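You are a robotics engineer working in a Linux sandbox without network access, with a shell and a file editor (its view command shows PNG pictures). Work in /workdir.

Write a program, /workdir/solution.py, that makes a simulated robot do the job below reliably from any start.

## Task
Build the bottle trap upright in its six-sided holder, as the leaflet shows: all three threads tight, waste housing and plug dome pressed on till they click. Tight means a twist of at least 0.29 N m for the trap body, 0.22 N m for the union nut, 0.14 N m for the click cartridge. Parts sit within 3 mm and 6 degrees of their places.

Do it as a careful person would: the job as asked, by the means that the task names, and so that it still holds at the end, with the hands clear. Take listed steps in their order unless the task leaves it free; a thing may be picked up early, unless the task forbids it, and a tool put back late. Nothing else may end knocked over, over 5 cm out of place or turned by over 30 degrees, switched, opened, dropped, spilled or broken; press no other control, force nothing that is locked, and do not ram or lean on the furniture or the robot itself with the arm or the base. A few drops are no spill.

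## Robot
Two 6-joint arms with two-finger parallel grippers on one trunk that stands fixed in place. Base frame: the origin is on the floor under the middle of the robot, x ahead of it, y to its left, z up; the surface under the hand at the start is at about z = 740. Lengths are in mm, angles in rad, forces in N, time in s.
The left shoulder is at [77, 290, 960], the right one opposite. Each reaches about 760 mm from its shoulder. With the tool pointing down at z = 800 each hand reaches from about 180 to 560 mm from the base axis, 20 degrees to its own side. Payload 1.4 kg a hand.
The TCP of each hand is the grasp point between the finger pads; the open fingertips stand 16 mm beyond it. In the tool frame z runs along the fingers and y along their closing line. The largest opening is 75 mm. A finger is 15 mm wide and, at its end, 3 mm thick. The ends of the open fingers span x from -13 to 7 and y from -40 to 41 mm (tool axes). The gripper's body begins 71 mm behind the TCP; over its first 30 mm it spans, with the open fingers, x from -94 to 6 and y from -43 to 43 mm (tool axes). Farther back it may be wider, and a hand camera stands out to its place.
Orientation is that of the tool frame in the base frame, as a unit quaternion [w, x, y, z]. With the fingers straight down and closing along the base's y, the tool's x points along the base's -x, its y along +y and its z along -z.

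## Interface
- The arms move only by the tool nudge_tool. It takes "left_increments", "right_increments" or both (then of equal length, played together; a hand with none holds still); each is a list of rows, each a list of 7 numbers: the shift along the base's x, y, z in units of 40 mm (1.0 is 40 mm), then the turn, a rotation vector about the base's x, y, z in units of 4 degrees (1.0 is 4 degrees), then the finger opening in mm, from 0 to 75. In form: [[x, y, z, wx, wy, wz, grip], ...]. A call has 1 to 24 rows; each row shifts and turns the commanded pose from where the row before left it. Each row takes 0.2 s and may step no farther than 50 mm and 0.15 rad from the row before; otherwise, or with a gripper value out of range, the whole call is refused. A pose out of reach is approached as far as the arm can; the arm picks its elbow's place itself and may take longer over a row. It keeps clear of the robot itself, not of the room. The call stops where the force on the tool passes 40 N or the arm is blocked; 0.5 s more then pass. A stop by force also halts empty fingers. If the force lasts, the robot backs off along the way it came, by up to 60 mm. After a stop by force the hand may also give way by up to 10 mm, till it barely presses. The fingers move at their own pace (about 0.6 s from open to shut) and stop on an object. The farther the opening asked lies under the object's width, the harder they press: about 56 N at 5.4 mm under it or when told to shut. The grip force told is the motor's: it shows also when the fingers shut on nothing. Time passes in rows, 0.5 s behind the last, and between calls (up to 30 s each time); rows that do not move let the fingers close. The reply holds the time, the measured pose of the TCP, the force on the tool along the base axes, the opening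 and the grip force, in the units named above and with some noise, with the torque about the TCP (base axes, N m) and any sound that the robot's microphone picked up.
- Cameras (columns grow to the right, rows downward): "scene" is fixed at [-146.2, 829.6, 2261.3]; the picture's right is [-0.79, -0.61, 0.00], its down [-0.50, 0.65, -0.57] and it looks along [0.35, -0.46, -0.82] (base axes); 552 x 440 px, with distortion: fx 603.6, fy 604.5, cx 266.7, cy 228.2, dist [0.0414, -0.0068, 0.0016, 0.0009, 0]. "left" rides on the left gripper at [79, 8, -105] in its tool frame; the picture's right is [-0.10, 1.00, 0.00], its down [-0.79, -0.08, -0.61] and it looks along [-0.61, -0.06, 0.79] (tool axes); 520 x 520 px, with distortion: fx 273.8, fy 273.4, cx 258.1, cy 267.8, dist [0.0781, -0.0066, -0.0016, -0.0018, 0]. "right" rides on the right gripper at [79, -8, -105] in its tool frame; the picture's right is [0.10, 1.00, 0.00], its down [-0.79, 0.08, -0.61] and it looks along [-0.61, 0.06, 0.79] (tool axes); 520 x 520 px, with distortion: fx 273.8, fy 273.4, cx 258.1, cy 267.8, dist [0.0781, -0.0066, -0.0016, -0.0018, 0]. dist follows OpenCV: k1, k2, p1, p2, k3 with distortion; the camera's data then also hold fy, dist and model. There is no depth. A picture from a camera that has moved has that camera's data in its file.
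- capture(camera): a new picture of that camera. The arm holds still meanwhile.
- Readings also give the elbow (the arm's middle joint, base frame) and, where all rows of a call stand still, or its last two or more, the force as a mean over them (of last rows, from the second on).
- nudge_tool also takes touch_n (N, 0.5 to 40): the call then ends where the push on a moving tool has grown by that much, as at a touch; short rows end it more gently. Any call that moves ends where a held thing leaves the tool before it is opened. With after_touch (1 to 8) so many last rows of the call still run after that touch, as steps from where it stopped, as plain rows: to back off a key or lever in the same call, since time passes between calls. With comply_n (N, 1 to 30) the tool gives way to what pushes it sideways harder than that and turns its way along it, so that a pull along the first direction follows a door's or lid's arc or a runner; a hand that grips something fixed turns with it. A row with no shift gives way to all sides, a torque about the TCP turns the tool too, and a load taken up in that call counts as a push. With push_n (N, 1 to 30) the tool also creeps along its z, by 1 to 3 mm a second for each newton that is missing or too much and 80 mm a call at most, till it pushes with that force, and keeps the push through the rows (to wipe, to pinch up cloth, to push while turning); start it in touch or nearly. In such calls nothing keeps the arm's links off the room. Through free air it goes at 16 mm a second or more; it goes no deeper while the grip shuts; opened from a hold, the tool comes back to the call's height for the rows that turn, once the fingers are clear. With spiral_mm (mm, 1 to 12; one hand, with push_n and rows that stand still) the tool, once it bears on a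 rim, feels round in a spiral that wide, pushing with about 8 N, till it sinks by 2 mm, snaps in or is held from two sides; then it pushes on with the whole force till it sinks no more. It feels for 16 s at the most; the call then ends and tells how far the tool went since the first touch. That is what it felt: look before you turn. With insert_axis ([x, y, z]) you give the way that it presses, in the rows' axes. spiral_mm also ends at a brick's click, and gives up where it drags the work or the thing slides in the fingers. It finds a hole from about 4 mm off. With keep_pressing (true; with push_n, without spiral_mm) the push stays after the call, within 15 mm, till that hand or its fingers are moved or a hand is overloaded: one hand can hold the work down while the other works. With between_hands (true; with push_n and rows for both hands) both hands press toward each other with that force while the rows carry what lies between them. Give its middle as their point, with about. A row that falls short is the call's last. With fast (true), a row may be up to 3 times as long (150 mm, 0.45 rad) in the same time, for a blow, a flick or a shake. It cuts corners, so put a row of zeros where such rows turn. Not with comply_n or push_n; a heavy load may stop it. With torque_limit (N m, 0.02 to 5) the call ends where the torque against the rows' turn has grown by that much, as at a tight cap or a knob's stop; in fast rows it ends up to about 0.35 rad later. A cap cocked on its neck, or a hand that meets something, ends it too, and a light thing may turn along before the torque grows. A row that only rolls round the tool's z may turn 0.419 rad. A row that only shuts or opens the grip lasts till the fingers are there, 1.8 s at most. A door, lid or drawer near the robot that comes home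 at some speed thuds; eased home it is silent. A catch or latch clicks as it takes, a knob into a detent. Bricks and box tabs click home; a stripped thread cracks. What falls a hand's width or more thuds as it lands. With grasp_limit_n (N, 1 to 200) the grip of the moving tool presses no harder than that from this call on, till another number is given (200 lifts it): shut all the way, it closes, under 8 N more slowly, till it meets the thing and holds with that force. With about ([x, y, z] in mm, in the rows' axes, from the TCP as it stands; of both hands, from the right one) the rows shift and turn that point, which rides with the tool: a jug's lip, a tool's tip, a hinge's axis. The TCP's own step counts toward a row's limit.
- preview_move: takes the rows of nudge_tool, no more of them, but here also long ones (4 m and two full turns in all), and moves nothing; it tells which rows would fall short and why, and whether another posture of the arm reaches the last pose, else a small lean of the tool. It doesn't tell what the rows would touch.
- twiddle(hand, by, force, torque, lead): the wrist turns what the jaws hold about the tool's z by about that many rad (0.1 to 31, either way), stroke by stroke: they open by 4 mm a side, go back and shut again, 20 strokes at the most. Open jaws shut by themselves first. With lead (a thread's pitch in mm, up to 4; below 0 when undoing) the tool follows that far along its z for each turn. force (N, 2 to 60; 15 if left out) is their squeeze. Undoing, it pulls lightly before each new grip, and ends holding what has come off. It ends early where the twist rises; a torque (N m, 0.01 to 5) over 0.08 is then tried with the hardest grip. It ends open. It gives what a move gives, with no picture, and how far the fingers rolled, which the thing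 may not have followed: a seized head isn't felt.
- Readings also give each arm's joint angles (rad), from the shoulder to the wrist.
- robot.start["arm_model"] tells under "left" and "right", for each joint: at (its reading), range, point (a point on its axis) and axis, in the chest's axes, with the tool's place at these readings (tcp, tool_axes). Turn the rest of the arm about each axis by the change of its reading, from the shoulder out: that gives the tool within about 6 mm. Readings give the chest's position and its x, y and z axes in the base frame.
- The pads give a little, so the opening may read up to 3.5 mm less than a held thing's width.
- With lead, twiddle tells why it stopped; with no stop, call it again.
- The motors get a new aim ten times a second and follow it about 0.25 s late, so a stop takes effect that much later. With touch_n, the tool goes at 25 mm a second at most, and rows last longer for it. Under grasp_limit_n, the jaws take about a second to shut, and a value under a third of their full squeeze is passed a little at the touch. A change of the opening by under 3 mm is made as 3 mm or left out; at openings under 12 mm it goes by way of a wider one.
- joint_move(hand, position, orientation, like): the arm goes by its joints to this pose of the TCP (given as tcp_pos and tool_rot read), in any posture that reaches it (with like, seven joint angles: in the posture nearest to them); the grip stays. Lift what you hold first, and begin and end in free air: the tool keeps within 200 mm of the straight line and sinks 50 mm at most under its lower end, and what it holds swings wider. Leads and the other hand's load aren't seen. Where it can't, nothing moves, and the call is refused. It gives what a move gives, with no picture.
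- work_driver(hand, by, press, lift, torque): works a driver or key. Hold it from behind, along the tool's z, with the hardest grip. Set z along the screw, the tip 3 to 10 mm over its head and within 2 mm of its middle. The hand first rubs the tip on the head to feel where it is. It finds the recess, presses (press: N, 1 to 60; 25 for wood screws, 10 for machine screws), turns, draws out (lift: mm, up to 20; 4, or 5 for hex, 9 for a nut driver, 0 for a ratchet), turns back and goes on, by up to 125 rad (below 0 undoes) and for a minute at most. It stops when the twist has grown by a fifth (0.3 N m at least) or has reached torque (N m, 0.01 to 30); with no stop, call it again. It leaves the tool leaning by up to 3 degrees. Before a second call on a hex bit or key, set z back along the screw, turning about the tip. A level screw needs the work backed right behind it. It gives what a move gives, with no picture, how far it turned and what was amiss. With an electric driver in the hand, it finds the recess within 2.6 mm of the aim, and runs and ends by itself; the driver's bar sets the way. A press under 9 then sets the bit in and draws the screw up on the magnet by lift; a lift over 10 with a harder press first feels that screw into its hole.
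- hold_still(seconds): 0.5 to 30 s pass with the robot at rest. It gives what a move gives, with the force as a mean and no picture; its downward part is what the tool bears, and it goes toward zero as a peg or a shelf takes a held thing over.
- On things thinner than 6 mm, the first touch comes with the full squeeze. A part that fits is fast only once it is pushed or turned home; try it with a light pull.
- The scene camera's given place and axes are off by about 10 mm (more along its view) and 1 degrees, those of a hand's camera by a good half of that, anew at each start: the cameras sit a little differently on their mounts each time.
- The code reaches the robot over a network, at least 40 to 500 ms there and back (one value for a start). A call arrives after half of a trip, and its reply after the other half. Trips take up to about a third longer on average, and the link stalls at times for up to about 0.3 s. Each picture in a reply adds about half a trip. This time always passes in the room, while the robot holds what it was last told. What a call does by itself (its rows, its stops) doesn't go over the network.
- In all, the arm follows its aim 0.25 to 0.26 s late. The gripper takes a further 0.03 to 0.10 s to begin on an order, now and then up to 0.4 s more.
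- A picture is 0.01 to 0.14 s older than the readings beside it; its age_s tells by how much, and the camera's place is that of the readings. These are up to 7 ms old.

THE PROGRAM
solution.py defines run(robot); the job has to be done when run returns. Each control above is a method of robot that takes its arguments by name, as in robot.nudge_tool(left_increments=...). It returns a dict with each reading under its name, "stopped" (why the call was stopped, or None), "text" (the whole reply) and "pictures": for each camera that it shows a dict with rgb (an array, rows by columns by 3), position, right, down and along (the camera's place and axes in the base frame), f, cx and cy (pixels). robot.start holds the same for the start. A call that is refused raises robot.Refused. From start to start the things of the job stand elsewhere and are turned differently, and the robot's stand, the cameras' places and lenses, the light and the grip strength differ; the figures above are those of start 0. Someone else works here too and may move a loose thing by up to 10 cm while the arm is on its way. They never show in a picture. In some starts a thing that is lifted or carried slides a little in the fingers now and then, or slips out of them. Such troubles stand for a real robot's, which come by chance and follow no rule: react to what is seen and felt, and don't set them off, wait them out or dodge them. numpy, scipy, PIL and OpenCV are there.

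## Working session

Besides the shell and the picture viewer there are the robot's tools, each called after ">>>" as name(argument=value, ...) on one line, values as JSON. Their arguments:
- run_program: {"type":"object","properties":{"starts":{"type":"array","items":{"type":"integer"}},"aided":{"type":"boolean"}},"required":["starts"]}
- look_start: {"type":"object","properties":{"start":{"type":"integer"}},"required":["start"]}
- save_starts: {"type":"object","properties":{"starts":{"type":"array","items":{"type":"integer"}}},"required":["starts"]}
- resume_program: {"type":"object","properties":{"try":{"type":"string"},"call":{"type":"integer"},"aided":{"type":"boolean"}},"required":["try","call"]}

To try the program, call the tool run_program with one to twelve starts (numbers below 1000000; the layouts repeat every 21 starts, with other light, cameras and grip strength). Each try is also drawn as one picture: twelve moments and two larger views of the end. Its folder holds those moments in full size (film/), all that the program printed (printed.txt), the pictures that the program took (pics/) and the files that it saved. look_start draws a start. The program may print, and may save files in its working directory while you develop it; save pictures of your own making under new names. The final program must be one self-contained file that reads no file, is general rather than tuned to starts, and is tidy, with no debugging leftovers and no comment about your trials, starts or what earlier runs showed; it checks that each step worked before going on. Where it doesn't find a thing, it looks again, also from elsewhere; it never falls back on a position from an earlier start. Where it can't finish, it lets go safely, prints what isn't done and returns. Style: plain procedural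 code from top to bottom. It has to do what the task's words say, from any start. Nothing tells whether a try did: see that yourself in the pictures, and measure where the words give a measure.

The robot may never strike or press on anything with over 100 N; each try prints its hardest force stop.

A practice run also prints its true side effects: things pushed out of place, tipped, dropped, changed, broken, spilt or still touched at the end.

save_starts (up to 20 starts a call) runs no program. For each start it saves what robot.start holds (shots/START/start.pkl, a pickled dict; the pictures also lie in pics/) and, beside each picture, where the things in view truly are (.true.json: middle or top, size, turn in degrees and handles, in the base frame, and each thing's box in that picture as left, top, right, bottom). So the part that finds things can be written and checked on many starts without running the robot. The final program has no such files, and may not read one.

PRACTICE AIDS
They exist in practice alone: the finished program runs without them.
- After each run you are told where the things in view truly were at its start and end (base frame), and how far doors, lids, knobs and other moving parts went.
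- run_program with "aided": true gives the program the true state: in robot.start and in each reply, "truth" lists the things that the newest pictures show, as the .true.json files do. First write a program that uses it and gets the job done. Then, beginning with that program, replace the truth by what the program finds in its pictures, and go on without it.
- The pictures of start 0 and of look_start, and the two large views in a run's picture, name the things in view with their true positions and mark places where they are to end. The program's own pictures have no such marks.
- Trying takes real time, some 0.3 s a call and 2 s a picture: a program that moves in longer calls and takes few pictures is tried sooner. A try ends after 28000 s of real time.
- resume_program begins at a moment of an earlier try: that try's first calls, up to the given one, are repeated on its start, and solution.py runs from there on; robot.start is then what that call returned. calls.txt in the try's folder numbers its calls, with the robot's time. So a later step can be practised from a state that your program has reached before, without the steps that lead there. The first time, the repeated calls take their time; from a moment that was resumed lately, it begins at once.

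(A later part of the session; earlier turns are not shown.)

```bash
cd /workdir/dev; cat src/75_handle.py src/80_press.py src/85_screw.py
```

```text
# ---------------------------------------------------------------- taking and bringing parts

def spread_in(axes, shifts, turns):
    """The covariance of a pose that may stray by so much along and about some axes."""
    both = np.kron(np.eye(2), axes)
    return both @ np.diag(np.r_[shifts, np.array(turns) * DEG] ** 2) @ both.T


def steer(hand, goal, step=5.0):
    """Goes straight to a pose, allowing for how far the tool now trails its command."""
    (at, R), command = here(hand), aim(hand)
    return go_straight(hand, (command[0] + goal[0] - at, goal[1] @ R.T @ command[1]), step)


def settle(hand, goal, within=(0.5, 0.5, 0.8), tries=6):
    """Corrects the command till the readings say that the tool is at the goal."""
    for _ in range(tries):
        (at, R), command = here(hand), aim(hand)
        if norm((goal[0] - at) / within) < 1 or norm(command[0] - at) > 6:
            break
        follow(hand, [(command[0] + 0.6 * (goal[0] - at), turn(0.4 * turn_vector(goal[1] @ R.T)) @ command[1])])


def see_resting(view, name, pose, within):
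    """Finds a part on the table near a pose."""
    turns = [0.3, 0.3, 8 if name == "cup" else 0.01] if standing(pose) else [3, 3, 8]
    angles = (0, -20, 20, -10, 10, 30) if within > 4 and (name == "cup" or not standing(pose)) else (0,)
    anchor = PARTS[name].height / 2
    guesses = [(centre_of(name, pose), rz(a * DEG) @ pose[1]) for a in angles]
    fit = locate([view], part_outline(name, anchor=anchor), guesses, spread_in(np.eye(3), [within / 2, within / 2, 2], turns))
    fit.pose = place(fit.pose, -anchor * UP), fit.pose[1]
    return fit


def slid_guesses(pose, tool_pose, angles):
    """A held part's pose when it has swung between the finger pads by each of some angles."""
    pivot = place(tool_pose, PAD)
    return [(pivot + R @ (pose[0] - pivot), R @ pose[1]) for R in (turn(a * DEG * tool_pose[1][:, 1]) for a in angles)]


def see_held(view, name):
    """Finds a part between the fingers: where it should be, unless it clearly has slid."""
    pose, outline = compose(view.tool, S.hold[view.hand].pose), part_outline(name)
    loose = 3 if by_wall(name) else 0.3
    kept = locate([view], outline, [pose], spread_in(view.tool[1], [1, loose / 3, 1], [loose / 2] * 3))
    slid = locate([view], outline, slid_guesses(pose, view.tool, (0, -7, 7)), spread_in(view.tool[1], [5, loose, 5], [loose, 5, loose]))
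    return slid if slid.support > kept.support + 0.08 else kept


def top_of(name):
    return PARTS[name].height if name in PARTS else HOLDER_TOP


def tower():
    return [("holder", S.fixed["holder"])] + [(name, S.places[name]) for name in S.built]


def screens(name, others):
    """The parts at the tower that may hide some of the named one."""
    return [entry for entry in dict(tower() + list(others)).items() if entry[0] not in (name, "holder")]


def register(view, others):
    """Corrects a picture's camera by where it shows the tower, past other parts; gives the correction."""
    firm = [entry for entry in tower() if entry[0] not in ("tube", "washer", "cartridge", *dict(others))]
    top = place(firm[-1][1], top_of(firm[-1][0]) * UP)

    def outline(eye):
        curves = []
        for name, at in firm[-4:]:
            points, tangents = part_outline(name, screens(name, others), at, spacing=4)(place(invert(at), eye + top))
            curves.append((place(at, points) - top, tangents @ at[1].T))
        return [np.vstack(c) for c in zip(*curves)]

    fit = locate([view], outline, [(top, np.eye(3))], spread_in(np.eye(3), [3] * 3, [0.4] * 3))
    if fit.support < 0.5:
        wide = locate([view], outline, [(top, np.eye(3))], spread_in(np.eye(3), [10, 10, 4], [0.5] * 3))
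        fit = wide if wide.support > fit.support + 0.07 else fit
    view.registered = fit.support > 0.35 and fit.count > 20
    shift = (top - fit.pose[0]) * view.registered
    view.pose, view.tool = (view.pose[0] + shift, view.pose[1]), (view.tool[0] + shift, view.tool[1])
    return shift


def see_in_tower(views, name, guesses, anchor, others, spread):
    """Finds a part at the tower; the spread is that of the point at the height anchor on its axis."""
    outline = part_outline(name, screens(name, others), guesses[0], anchor)
    fit = locate(views, outline, [(place(pose, anchor * UP), pose[1]) for pose in guesses], spread)
    fit.point, fit.pose = fit.pose[0], (place(fit.pose, -anchor * UP), fit.pose[1])
    return fit


def upright_spread(name, shift, lean):
    return spread_in(np.eye(3), [shift] * 3, [lean, lean, 3 if name in ("holder", "cup", "body") else 0.01])


def watch(hand, target, worker):
    """Takes a hand to where its camera sees a target from the side of the other hand, which goes through the worker poses."""
    other = OTHER[hand]
    its_balls = np.vstack([arm_balls(other, pose, hand_balls(other, 75)) for pose in worker])
    its_sight = bearing(target - place(worker[0], mount(other)[0]))
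    nearest, balls, choices = surroundings(obstacles()), hand_balls(hand, S.gap[hand]), []
    for heading in np.arange(0, 360, 10) * DEG:
        for distance, tilt in ((190, 52), (220, 52), (220, 64), (260, 52), (260, 64), (320, 52), (320, 64), (400, 52)):
            pose = viewpoint(hand, target, tool(heading, tilt * DEG), distance, (0, -0.3))
            if slack(hand, pose) > 0.08:
                own = arm_balls(hand, pose, balls)
                sight = np.linspace(place(pose, mount(hand)[0]), target, 12)[:-3]
                if apart(own, its_balls) > 45 and nearest(own) > 20 and apart(np.c_[sight, 0 * sight[:, 0]], its_balls) > 10:
                    unbarred = 0.4 + (nearest(np.c_[sight - np.linspace(0, 30, 9)[:, None] * UP, 0 * sight[:, 0]]) > 3)
                    choices.append((abs(np.sin(heading - its_sight)) * unbarred / distance * min(slack(hand, pose), 0.35) ** 0.5, pose))
    for _, pose in sorted(choices, key=lambda choice: -choice[0])[:3]:
        if find_way(hand, inverse(hand, S.command[hand], True), motor_joints(hand, pose)):
            travel(hand, pose)
            S.watcher = hand
            return
    park(hand)


def look_at_tower(hand, others):
    """Pictures of the tower from a hand and from the other one, if it watches, and how the first had to be corrected."""
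    views = [look(hand)]
    if S.watcher == OTHER[hand]:
        views.append(look(S.watcher))
        hide_hand(views[1], hand, S.fixed["holder"][0])
    shifts = [register(view, others) for view in views]
    return [view for view in views if view.registered or view.hand == hand], shifts[0]


def line_up(name, hand, yaw, hover, within, looks):
    """Steers the held part, by what the cameras show, till it hovers over the one that it goes on.

    Gives the tool's pose at which the part's foot would be level with that one's top, and true over it.
    """
    mate = PARTS[name].mate
    base, carried = dict(tower())[mate], None
    for trial in range(looks):
        pose = compose(here(hand), carried or S.hold[hand].pose)
        views, shift = look_at_tower(hand, [(name, pose)])
        pose = pose if carried else (pose[0] + shift, pose[1])
        loose = mate in ("tube", "cartridge") and not carried
        lower = see_in_tower(views, mate, [base], top_of(mate), [(name, pose)], upright_spread(mate, *((2.5, 2) if loose else (0.8, 0.5))))
        if carried:
            upper = see_in_tower(views, name, [pose], 0, [(mate, lower.pose)], upright_spread(name, 1.2, 0.7))
        else:
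            upper = see_in_tower(views, name, slid_guesses(pose, views[0].tool, (0, -5, 5)), 0, [(mate, lower.pose)],
                                 spread_in(views[0].tool[1], [5, 2, 5], [1, 3, 1]))
        if min(lower.support, upper.support) < 0.22:
            raise Trouble(f"the {name} doesn't show over the {mate}")
        if upper.support > 0.5 and views[0].registered:
            S.hold[hand].pose = compose(invert(views[0].tool), upper.pose)
        base, carried = lower.pose, compose(invert(here(hand)), upper.pose)
        R = base[1] @ rz(yaw) if name == "cup" else swing(upper.pose[1][:, 2], base[1][:, 2] if mate == "tube" else UP) @ upper.pose[1]
        goal, axis = compose((lower.point, R), invert(carried)), R[:, 2]
        hover = max(hover, 1.5 - place(invert(carried), FINGER[2:5])[:, 2].min() * by_wall(name))
        miss = (upper.point - lower.point - hover * axis) @ R
        if trial == looks - 1 or trial and norm(miss[:2]) < within and abs(miss[2]) < 0.3 * hover + 0.5:
            break
        above = goal[0] + (hover if trial else max(hover + 2, 9)) * axis, goal[1]
        steer(hand, above)
        settle(hand, above, (within, within, 1.5))
    return goal, axis


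def lower(hand, start, axis, depth, free=0.0):
    """Lowers the tool along an axis, steering it for the first free mm; gives how far it got."""
    done, sag = 0.0, (aim(hand)[0] - here(hand)[0]) @ axis
    top = aim(hand)[0] @ axis + (start[0] - here(hand)[0]) @ axis
    while done < depth + 2.5:
        at, R = aim(hand)
        miss = start[0] - here(hand)[0]
        aside = 0.6 * (miss - (miss @ axis) * axis) * (done <= free)
        done += 5 if free + 6 < done < depth - 8 or done < free - 8 else 2.5
        reply = follow(hand, [(at + aside + (top - done - at @ axis) * axis, R)])
        if (here(hand)[0] - aim(hand)[0]) @ axis + sag > 3.8 or reply[hand + "_contact_force"] @ axis > 15 or reply["stopped"]:
            break
    return (start[0] - here(hand)[0]) @ axis
# ---------------------------------------------------------------- pressing

STIFFNESS = np.array([370, 370, 370, 16, 16, 16.0])  # of the joints, in N m per rad


def jacobian(hand, q):
    """How the finger pads shift and turn with each joint."""
    before = forward(hand, q)
    after = [forward(hand, q + nudge) for nudge in 1e-4 * np.eye(6)]
    return np.array([np.r_[place(pose, PAD) - place(before, PAD), turn_vector(pose[1] @ before[1].T)] for pose in after]).T / 1e-4


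def press(hand, most):
    """Pushes the held part straight down, harder and harder till it clicks, and eases off; tells whether it clicked.

    The soft joints are wound up for each force, so that the tool neither slides nor tips.
    """
    goal, rest = here(hand), inverse(hand, S.read[hand], loose=True)
    J, weight, errors = jacobian(hand, rest), weight_torques(hand, rest), S.errors[hand]
    per_newton, trim, clicked, resting = J[2] / 1000, np.zeros(6), False, S.read[hand][0][2]

    def wind_up(force):
        torques = force * per_newton
        return forward(hand, rest + trim - torques / STIFFNESS + joint_errors(weight, errors) - joint_errors(weight + torques, errors))

    for force in np.arange(3.0, 2 * most, 2.0):
        reply = send(hand, [wind_up(force)])
        felt = reply[hand + "_contact_force"][2]
        pose = real_pose(hand, inverse(hand, S.read[hand], loose=True), errors, weight + felt * per_newton)
        miss = np.r_[(place(goal, PAD) - place(pose, PAD)) * [1, 1, 0], turn_vector(goal[1] @ pose[1].T)]
        trim += 0.5 * np.linalg.solve(J, miss)
        clicked = "snap" in reply["text"] or "click" in reply["text"]
        if clicked or reply["stopped"] or felt > most:
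            break
    for share in np.arange(0.85, -0.1, -0.15):
        if S.read[hand][0][2] > resting + 1 or reply["stopped"]:
            S.command[hand] = S.read[hand]
            break
        trim *= 0.7
        reply = send(hand, [wind_up(max(share, 0) * force)])
    return clicked
# ---------------------------------------------------------------- screwing

# For each thread: its pitch, the twist that is asked, and the one that is aimed at, as the readings are rough.
THREADS = {"body": (3.0, 0.29, 0.47), "nut": (3.0, 0.22, 0.43), "cartridge": (1.25, 0.14, 0.28)}


def true_up(hand, pose, others=()):
    """Brings the open hand just to a pose at the tower, by what its camera shows; gives how far off the arm is there."""
    shift = -register(look(hand), others)
    settle(hand, (pose[0] + shift, pose[1]))
    return shift


def close_in(hand, pose, others=()):
    """Takes the open hand to a pose at the tower, guided by its camera; gives how far off the arm is there."""
    travel(hand, backed(pose, 40))
    go_straight(hand, (pose[0] - register(look(hand), others), pose[1]), 8)
    return true_up(hand, pose, others)


def brace(hand):
    """Holds the housing by its neck, from the side, so that it can't turn along."""
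    foot, choices = S.places["housing"][0], []
    for aside in np.arange(0, 51, 5) * DEG:
        R = tool(bearing(foot - shoulder(hand)) - SIDE[hand] * aside, 90 * DEG)
        pose = foot - 2 * UP - 11 * R[:, 2], R
        choices.append((min(slack(hand, pose), slack(hand, backed(pose, 40)), 0.12) + 0.01 * aside, pose))
    S.grip[hand] = 70.0
    close_in(hand, max(choices, key=lambda choice: choice[0])[1])
    set_grip(hand, 0, grasp_limit_n=200)
    if abs(S.gap[hand] - 41) > 4:
        raise Trouble("the housing isn't held by its neck")


def let_loose(hand, opening, strained=True):
    """Takes the strain off the arm, opens the fingers and draws them back."""
    if strained:
        go_straight(hand, here(hand))
    set_grip(hand, opening)
    go_straight(hand, backed(aim(hand)), 10)


def stroke_pose(name, foot, heading, tilt):
    return compose((foot + UP, np.eye(3)), grasp(name, 0, heading, tilt))


def plan_strokes(name, foot, hand, opening):
    """The lean and the first and last heading for long strokes round a part."""
    nearest, plans = surroundings(obstacles([name])), []
    balls = hand_balls(hand, opening)
    its_balls = arm_balls(OTHER[hand], here(OTHER[hand]), hand_balls(OTHER[hand], 70))
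    for tilt in (0, 12, 22, 30, 37, 45, 52, 60, 68, 76):
        run = 0
        for heading in bearing(foot - shoulder(hand)) + np.arange(-110, 111, 5) * DEG:
            pose = stroke_pose(name, foot, heading, tilt * DEG)
            own = arm_balls(hand, pose, balls)
            fine = min(slack(hand, pose), slack(hand, backed(pose, 40)) + 0.04) > 0.1 and nearest(own) > -0.5 and apart(own, its_balls) > 6
            run = run + 1 if fine else 0
            plans.append((min(run, 25) + 0.05 * run - 0.15 * abs(tilt - 22), tilt * DEG, heading, run - 1))
    _, tilt, first, steps = max(plans)
    if steps < 5:
        raise Trouble(f"no room to turn the {name}")
    spare = max(steps - 24, 0) * 2.5 * DEG
    return tilt, first - spare, first - steps * 5 * DEG + spare


def screw(name, hand):
    """Turns a part down its thread, stroke by stroke, till the twist shows that it is tight; gives how far it turned."""
    pitch, asked, wanted = THREADS[name]
    (foot, axes), width = S.places[name], PARTS[name].grips[0][0]
    length = 2 * np.pi * (foot - seat_pose(name)[0])[2] / pitch
    S.grip[hand] = opening = 40.0 if name == "cartridge" else 72.0
    tilt, first, last = plan_strokes(name, foot, hand, opening)
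    middle = (first + last) / 2
    offsets = {middle: close_in(hand, stroke_pose(name, foot, middle, tilt)) + aim(hand)[0] - here(hand)[0]}
    turned_by, idle, twists, best, careful = 0.0, [], [0, 0], 0.0, 0

    def heading():
        return first + wrap(bearing(-aim(hand)[1][:, 0]) - first)

    def foot_after(angle):
        return foot - min(turned_by + max(angle, 0), length) * pitch / (2 * np.pi) * UP

    def turn_to(goal, step, lift=0.0, **options):
        start, known = heading(), sorted(offsets)
        angles = np.linspace(start, goal, int(abs(goal - start) / (step * DEG)) + 2)[1:]
        shifts = np.transpose([np.interp(angles, known, [offsets[angle][k] for angle in known]) for k in range(3)])
        shifts[:-2] += lift * UP
        reply = follow(hand, [stroke_pose(name, foot_after(start - angle) + shift, angle, tilt) for angle, shift in zip(angles, shifts)], **options)
        return reply, start - heading()

    while best < wanted and turned_by < length + 1.2 * 2 * np.pi and first - last > 15 * DEG:
        if S.grip[hand] or heading() < last + 0.5 * DEG:
            set_grip(hand, opening)
            if "out of reach" in turn_to(first, 6.5, 2.5)[0]["text"]:
                first = min(heading(), first) - 4 * DEG
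                continue
            if first not in offsets:
                offsets[first] = true_up(hand, stroke_pose(name, foot_after(0), first, tilt)) + aim(hand)[0] - here(hand)[0]
            set_grip(hand, 0, grasp_limit_n=200)
            if abs(S.gap[hand] - width + 1) > 4:
                first, S.grip[hand] = first - 15 * DEG, opening
                continue
        if careful:
            reply, angle = turn_to(heading() - 1.5 * DEG, 2)
            twists.append(reply[hand + "_torque"][2] - np.median(idle or [0.07]))
            best, careful = max(best, np.mean(twists[-3:])), 4 if twists[-1] > 0.5 * asked else careful - 1
        else:
            near_end = turned_by + first - last > length - np.pi / 2
            reply, angle = turn_to(last, 2.5 if near_end else 5, torque_limit=0.5 * wanted)
            careful = 4 if reply["stopped"] or reply[hand + "_torque"][2] > np.median(idle or [0.07]) + asked else 0
            idle += [reply[hand + "_torque"][2]] * (not careful and not near_end)
        turned_by += angle
        S.places[name] = foot_after(0), rz(-turned_by) @ axes
        if "out of reach" in reply["text"]:
            last = heading() + 4 * DEG
    let_loose(hand, opening)
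    if best < asked + 0.04:
        raise Trouble(f"the {name} doesn't get tight")
    return turned_by
```

```bash
cd /workdir/dev; cat src/90_steps.py
```

```text
# ---------------------------------------------------------------- the steps of the job

def loose_parts():
    return [name for name in PARTS if name not in S.built and name not in [held.name for held in S.hold.values()]]


def survey():
    """Learns the arms' errors and where everything is."""
    for hand in SIDE:
        park(hand)
    if not any(find_workplace([look("scene")]) > 0.4 for _ in range(3)):
        raise Trouble("the holder isn't to be seen")
    views = []
    for hand in SIDE:
        views += calibrate(hand)
        park(hand)
    views += look_round()
    for view in views:
        locate_view(view)
    find_leaflet(views)
    missing = find_parts(views, list(PARTS))
    if missing:
        views += look_round(views)
        missing = find_parts(views, missing)
        find_parts(views, missing, fallen=True)
    S.unseen, S.lost_at = False, S.fixed["holder"][0]


def rise_clear(hand):
    """Draws a hand back and up from the table."""
    for _ in range(4):
        pose = backed(aim(hand), 40)
        if aim(hand)[0][2] < TABLE + 130 and slack(hand, pose, JOINT_LOW[2]) > 0.02:
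            go_straight(hand, pose)


def find_again(name, near, fallen=False):
    """Looks for a part that isn't where it was: close by, then farther round, then on all the table."""
    S.places.pop(name, None)
    for hand in SIDE:
        rise_clear(hand)
    S.unseen, S.lost_at, views = True, np.array([*near[:2], TABLE]), []
    for spots in ([S.lost_at] * 2, [S.lost_at + 110 * level(a) for a in np.arange(4) * np.pi / 2]):
        for spot in spots:
            views.append(view_of(spot, 300, views))
        if not find_parts(views, [name], fallen):
            break
    else:
        views += look_round(views)
        if name in find_parts(views, loose_parts(), fallen=True):
            raise Trouble(f"the {name} isn't to be found")
    S.unseen = False


def lift(hand):
    """Lifts the held part off the table, or clear of the tower."""
    foot = place(here(hand), S.hold[hand].pose[0])
    top = max(pose[0][2] + top_of(name) for name, pose in tower())
    shift_by(hand, (15 + max(top - foot[2], 0) * (norm((foot - S.fixed["holder"][0])[:2]) < 20)) * UP, 8)


def take(name, hand, way):
    """Picks a resting part up; tells whether that worked, and else notes where the part now is."""
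    hold, (width, _, aside) = grasp(name, *way), PARTS[name].grips[way[0]]
    park(OTHER[hand])
    S.grip[hand], S.watcher = opening_for(name, way[0]), None
    S.tried.append(compose(grounded(name, S.places[name]), hold))
    travel(hand, backed(S.tried[-1]))
    for within in (14, 4, 4, 4):
        before = S.places[name]
        fit = see_resting(look(hand), name, before, within)
        if fit.support < (0.3 if within > 4 else 0.15):
            find_again(name, centre_of(name, before))
            return False
        S.places[name], goal = fit.pose, compose(fit.pose, hold)
        if within > 4:
            balls, nearest = hand_balls(hand, S.grip[hand]), surroundings(obstacles([name]))
            if not merit(hand, compose(grounded(name, fit.pose), hold), balls, nearest, 4.5, 0.5):
                return False
            go_straight(hand, backed(goal, 30))
            go_straight(hand, goal, 10)
        settle(hand, goal)
        if norm(here(hand)[0] - goal[0]) > 6:
            go_straight(hand, backed(here(hand)))
            return False
        if within == 4 and norm(fit.pose[0] - before[0]) < 2:
            break
    seen = compose(invert(here(hand)), fit.pose)[0]
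    set_grip(hand, 0, grasp_limit_n=12 if aside else PARTS[name].squeeze)
    if not max(width - 5, 1.2) < S.gap[hand] < width + 4:
        let_loose(hand, opening_for(name, way[0]))
        return False
    at, R = invert(hold if aside else grasp(name, *way[:3]))
    S.hold[hand] = SimpleNamespace(name=name, way=way, width=min(width, S.gap[hand]), rest=S.places.pop(name), pose=(np.array([seen[0], at[1], seen[2]]), R))
    lift(hand)
    go_straight(hand, backed(aim(hand), 40))
    view = look(hand)
    fit = see_held(view, name)
    if fit.support > 0.33 and not way[3]:
        S.hold[hand].pose = compose(invert(view.tool), fit.pose)
    return True


def let_go(hand, pose, strained=True):
    """Opens the fingers on a part that will rest at a pose, and draws them back."""
    held = S.hold.pop(hand)
    S.places[held.name] = pose
    let_loose(hand, 14 if by_wall(held.name) else opening_for(held.name, held.way[0]), strained)


def put_down(hand, pose):
    """Sets the held part down on the table."""
    name = S.hold[hand].name
    at, R = compose(pose, invert(S.hold[hand].pose))
    park(OTHER[hand])
    travel(hand, (at + 40 * UP, R))
    start = at + 10 * UP, R
    go_straight(hand, start, 8)
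    settle(hand, start)
    lower(hand, start, UP, 14, 8)
    let_go(hand, pose)
    fit = see_resting(look(hand), name, pose, 20)
    if fit.support > 0.33:
        S.places[name] = fit.pose


def shift_part(name):
    """Puts a part where there is room to take it well; tells whether that worked."""
    options = pick_options(name)
    plan = plan_move(name, options) if options else (0,)
    if not plan[0]:
        raise Trouble(f"the {name} is out of reach")
    _, hand, way, pose = plan
    if take(name, hand, way):
        put_down(hand, pose)
        return True
    return False


def fetch(name):
    """Takes a part in such a way that it can be put in its place; gives the hand and the part's turn there."""
    shifts = 0
    for _ in range(8):
        worth, *plan = plan_direct(name, pick_options(name))
        if worth <= (0.3, 0.1, 0.0)[min(shifts, 2)]:
            shifts += shift_part(name)
        elif take(name, *plan[:2]):
            return plan[0], plan[2]
    raise Trouble(f"the {name} can't be picked up")


def put_in(name, hand, yaw):
    """Brings the held part over the one that it goes on and lowers it till it rests there; a ring stays just above, to be dropped."""
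    part = PARTS[name]
    top = top_of(part.mate) + (PARTS[part.mate].seat if part.mate in PARTS else 0)
    above, depth = max(rise(name), top - part.seat) + 20, top - part.seat - part.let_go
    at, R = compose(seat_pose(name, yaw, above), invert(S.hold[hand].pose))
    travel(hand, (at + 14 * UP, R))
    go_straight(hand, (at, R), 5)
    down = at - (above - part.let_go) * UP, R
    watch(OTHER[hand], place(S.fixed["holder"], top * UP), [(at, R), down, backed(down)])
    if depth < 0:
        line_up(name, hand, yaw, -depth, 0.8, 6)
        return
    for trial in range(7):
        (at, R), axis = line_up(name, hand, yaw, 4, 0.8, 5)
        start = at + 2 * axis + (0.4 + 0.2 * trial) * (trial > 1) * level(2.4 * trial), R
        steer(hand, start, 3)
        settle(hand, start)
        if lower(hand, start, axis, depth + 2, 2 + part.free) > depth - 1:
            return
        steer(hand, (start[0] + 8 * axis, R))
    raise Trouble(f"the {name} doesn't go on the {part.mate}")


def see_seated(name, hand):
    """Measures a part in the tower: the fit, with how far it is off its place and how it leans. A ring may be wedged or hang on the rim."""
    part, pose = PARTS[name], S.places[name]
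    guesses, anchor = [pose], part.height / 2
    views, _ = look_at_tower(hand, [(name, pose)])
    if by_wall(name):
        views, hang = [stencil(view, PATCHES[name][0]) for view in views], rise(name)
        guesses += [(pose[0] + hang / 2 * UP + aside * low, turn(np.cross(UP, low) * steep * hang / part.radius) @ pose[1])
                    for low in map(level, np.arange(12) * np.pi / 6) for aside, steep in ((1, 0.4), (5, 0.85))]
    fit = see_in_tower(views, name, guesses, anchor, [], upright_spread(name, *((1.5, 3) if by_wall(name) else (3, 2))))
    fit.miss, fit.lean = fit.point - place(seat_pose(name), anchor * UP), fit.pose[1][:, 2] * [1, 1, 0]
    fit.centred = fit.support > 0.26 and norm(fit.miss[:2]) < (2.8 if by_wall(name) else 5)
    return fit


def press_ring(name, hand, low):
    """Presses a ring down with the open fingers, one on its high side and one on its low side, toward which it is shifted by low."""
    part, choices = PARTS[name], []
    opening, seated = 2 * part.grips[0][2] - 2.4, seat_pose(name)[0] + part.height * UP + low
    nearest, balls = surroundings(obstacles([name, part.mate])), hand_balls(hand, opening)
    for aside in np.arange(0, 360, 10) * DEG:
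        for tilt in (12, 22, 30, 43, 56):
            R = tool(bearing(low) + aside, tilt * DEG)
            pose = seated - R @ (FINGER[3] * [1, 0, 1]), R
            choices.append((merit(hand, pose, balls, nearest, elbow=BENT_ELBOW) * (0.1 + np.sin(aside) ** 2) * np.cos(tilt * DEG), pose))
    worth, (at, R) = max(choices, key=lambda choice: choice[0])
    if worth:
        S.grip[hand], depth = opening, rise(name) + 3
        start = at + depth * UP + close_in(hand, (at + depth * UP, R), [(name, S.places[name])]), R
        lower(hand, start, UP, depth, 4)
        steer(hand, start)
        go_straight(hand, backed(aim(hand)), 10)


def flatten_ring(name, hand):
    """Presses a ring down that is wedged on its way."""
    for aside in (0.8, 1.5, 2.2):
        fit = see_seated(name, hand)
        if not fit.centred or fit.miss[2] < 2.7:
            break
        press_ring(name, hand, aside * unit(fit.lean))


def check_seat(name, hand, above=0.0):
    """Tells whether a part sits at most so far over its place, looking again from elsewhere if it doesn't seem to; gives the best fit too."""
    fits, play = [], 3 if by_wall(name) else 1
    for trial in range(4):
        if trial:
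            hand = S.watcher or hand
            watch(OTHER[hand], centre_of(name, S.places[name]), [aim(hand)])
        fits.append(see_seated(name, hand))
        fit = fits[-1]
        if fit.centred and fit.miss[2] < above + 2.7 * play and norm(fit.lean) < 6 * DEG * play:
            return True, fit
    return False, max(fits, key=lambda fit: fit.support)


def make_way():
    """Moves the later parts that can't stay where they are."""
    for name in loose_parts()[1:]:
        for _ in range(4):
            if not in_the_way(name) or shift_part(name):
                break


def build_in(name):
    """Puts a part in its place, and presses it home if it is to click."""
    for lost in loose_parts():
        if lost not in S.places:
            find_again(lost, S.lost_at, fallen=True)
    make_way()
    hand, yaw = fetch(name)
    put_in(name, hand, yaw)
    if name in CLICKS and not any(press(hand, most) for most in (28, 34)):
        raise Trouble(f"the {name} doesn't click")
    above = PARTS[name].let_go * (name in THREADS)
    let_go(hand, seat_pose(name, yaw, above), not by_wall(name))
    S.built.append(name)
    if by_wall(name):
        flatten_ring(name, hand)
    sits, fit = check_seat(name, hand, above + 2.5 * (name == "strainer"))  # the cartridge will draw the strainer down
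    if not sits:
        S.built.remove(name)
        S.places[name], S.lost_at = fit.pose, S.fixed["holder"][0]
        if fit.support < 0.35:
            del S.places[name]
        raise Trouble(f"the {name} doesn't sit in its place")


def tighten(name):
    """Screws a part tight with the nearer hand."""
    near = min(SIDE, key=lambda hand: norm(S.fixed["holder"][0] - shoulder(hand)))
    S.watcher = None
    park(OTHER[near])
    if name == "cartridge":
        park(near)
        brace(OTHER[near])
    screw(name, near)
    free_hands()
    S.places[name] = seat_pose(name)[0], S.places[name][1]
    if not check_seat(name, near)[0]:
        raise Trouble(f"the {name} isn't screwed home")


def free_hands():
    """Puts back what the hands carry, and lets go of what they grip."""
    for hand in SIDE:
        if hand in S.hold:
            S.command[hand] = S.read[hand]
            lift(hand)
            put_down(hand, S.hold[hand].rest)
        elif not S.grip[hand]:
            let_loose(hand, 70)


def persist(tries, step, *name):
    """Does a step; where it goes wrong, frees the hands and begins it again."""
    for left in range(tries)[::-1]:
        try:
            free_hands()
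            return step(*name)
        except (Trouble, S.robot.Refused) as trouble:
            S.command = dict(S.read)
            if not left:
                raise
            print(f"{trouble}: trying again")


def run(robot):
    begin(robot)
    to_do = list(PARTS)
    try:
        persist(3, survey)
        for name in PARTS:
            persist(6, build_in, name)
            if name in THREADS:
                persist(4, tighten, name)
            to_do.remove(name)
    except (Trouble, robot.Refused) as trouble:
        print(f"Stopped, as {trouble}. Not done: {', '.join(to_do)}")
    try:
        free_hands()
        for hand in SIDE:
            park(hand)
    except (Trouble, robot.Refused) as trouble:
        print(f"The hands aren't put away, as {trouble}")
    if not to_do:
        print("The trap is built.")
```

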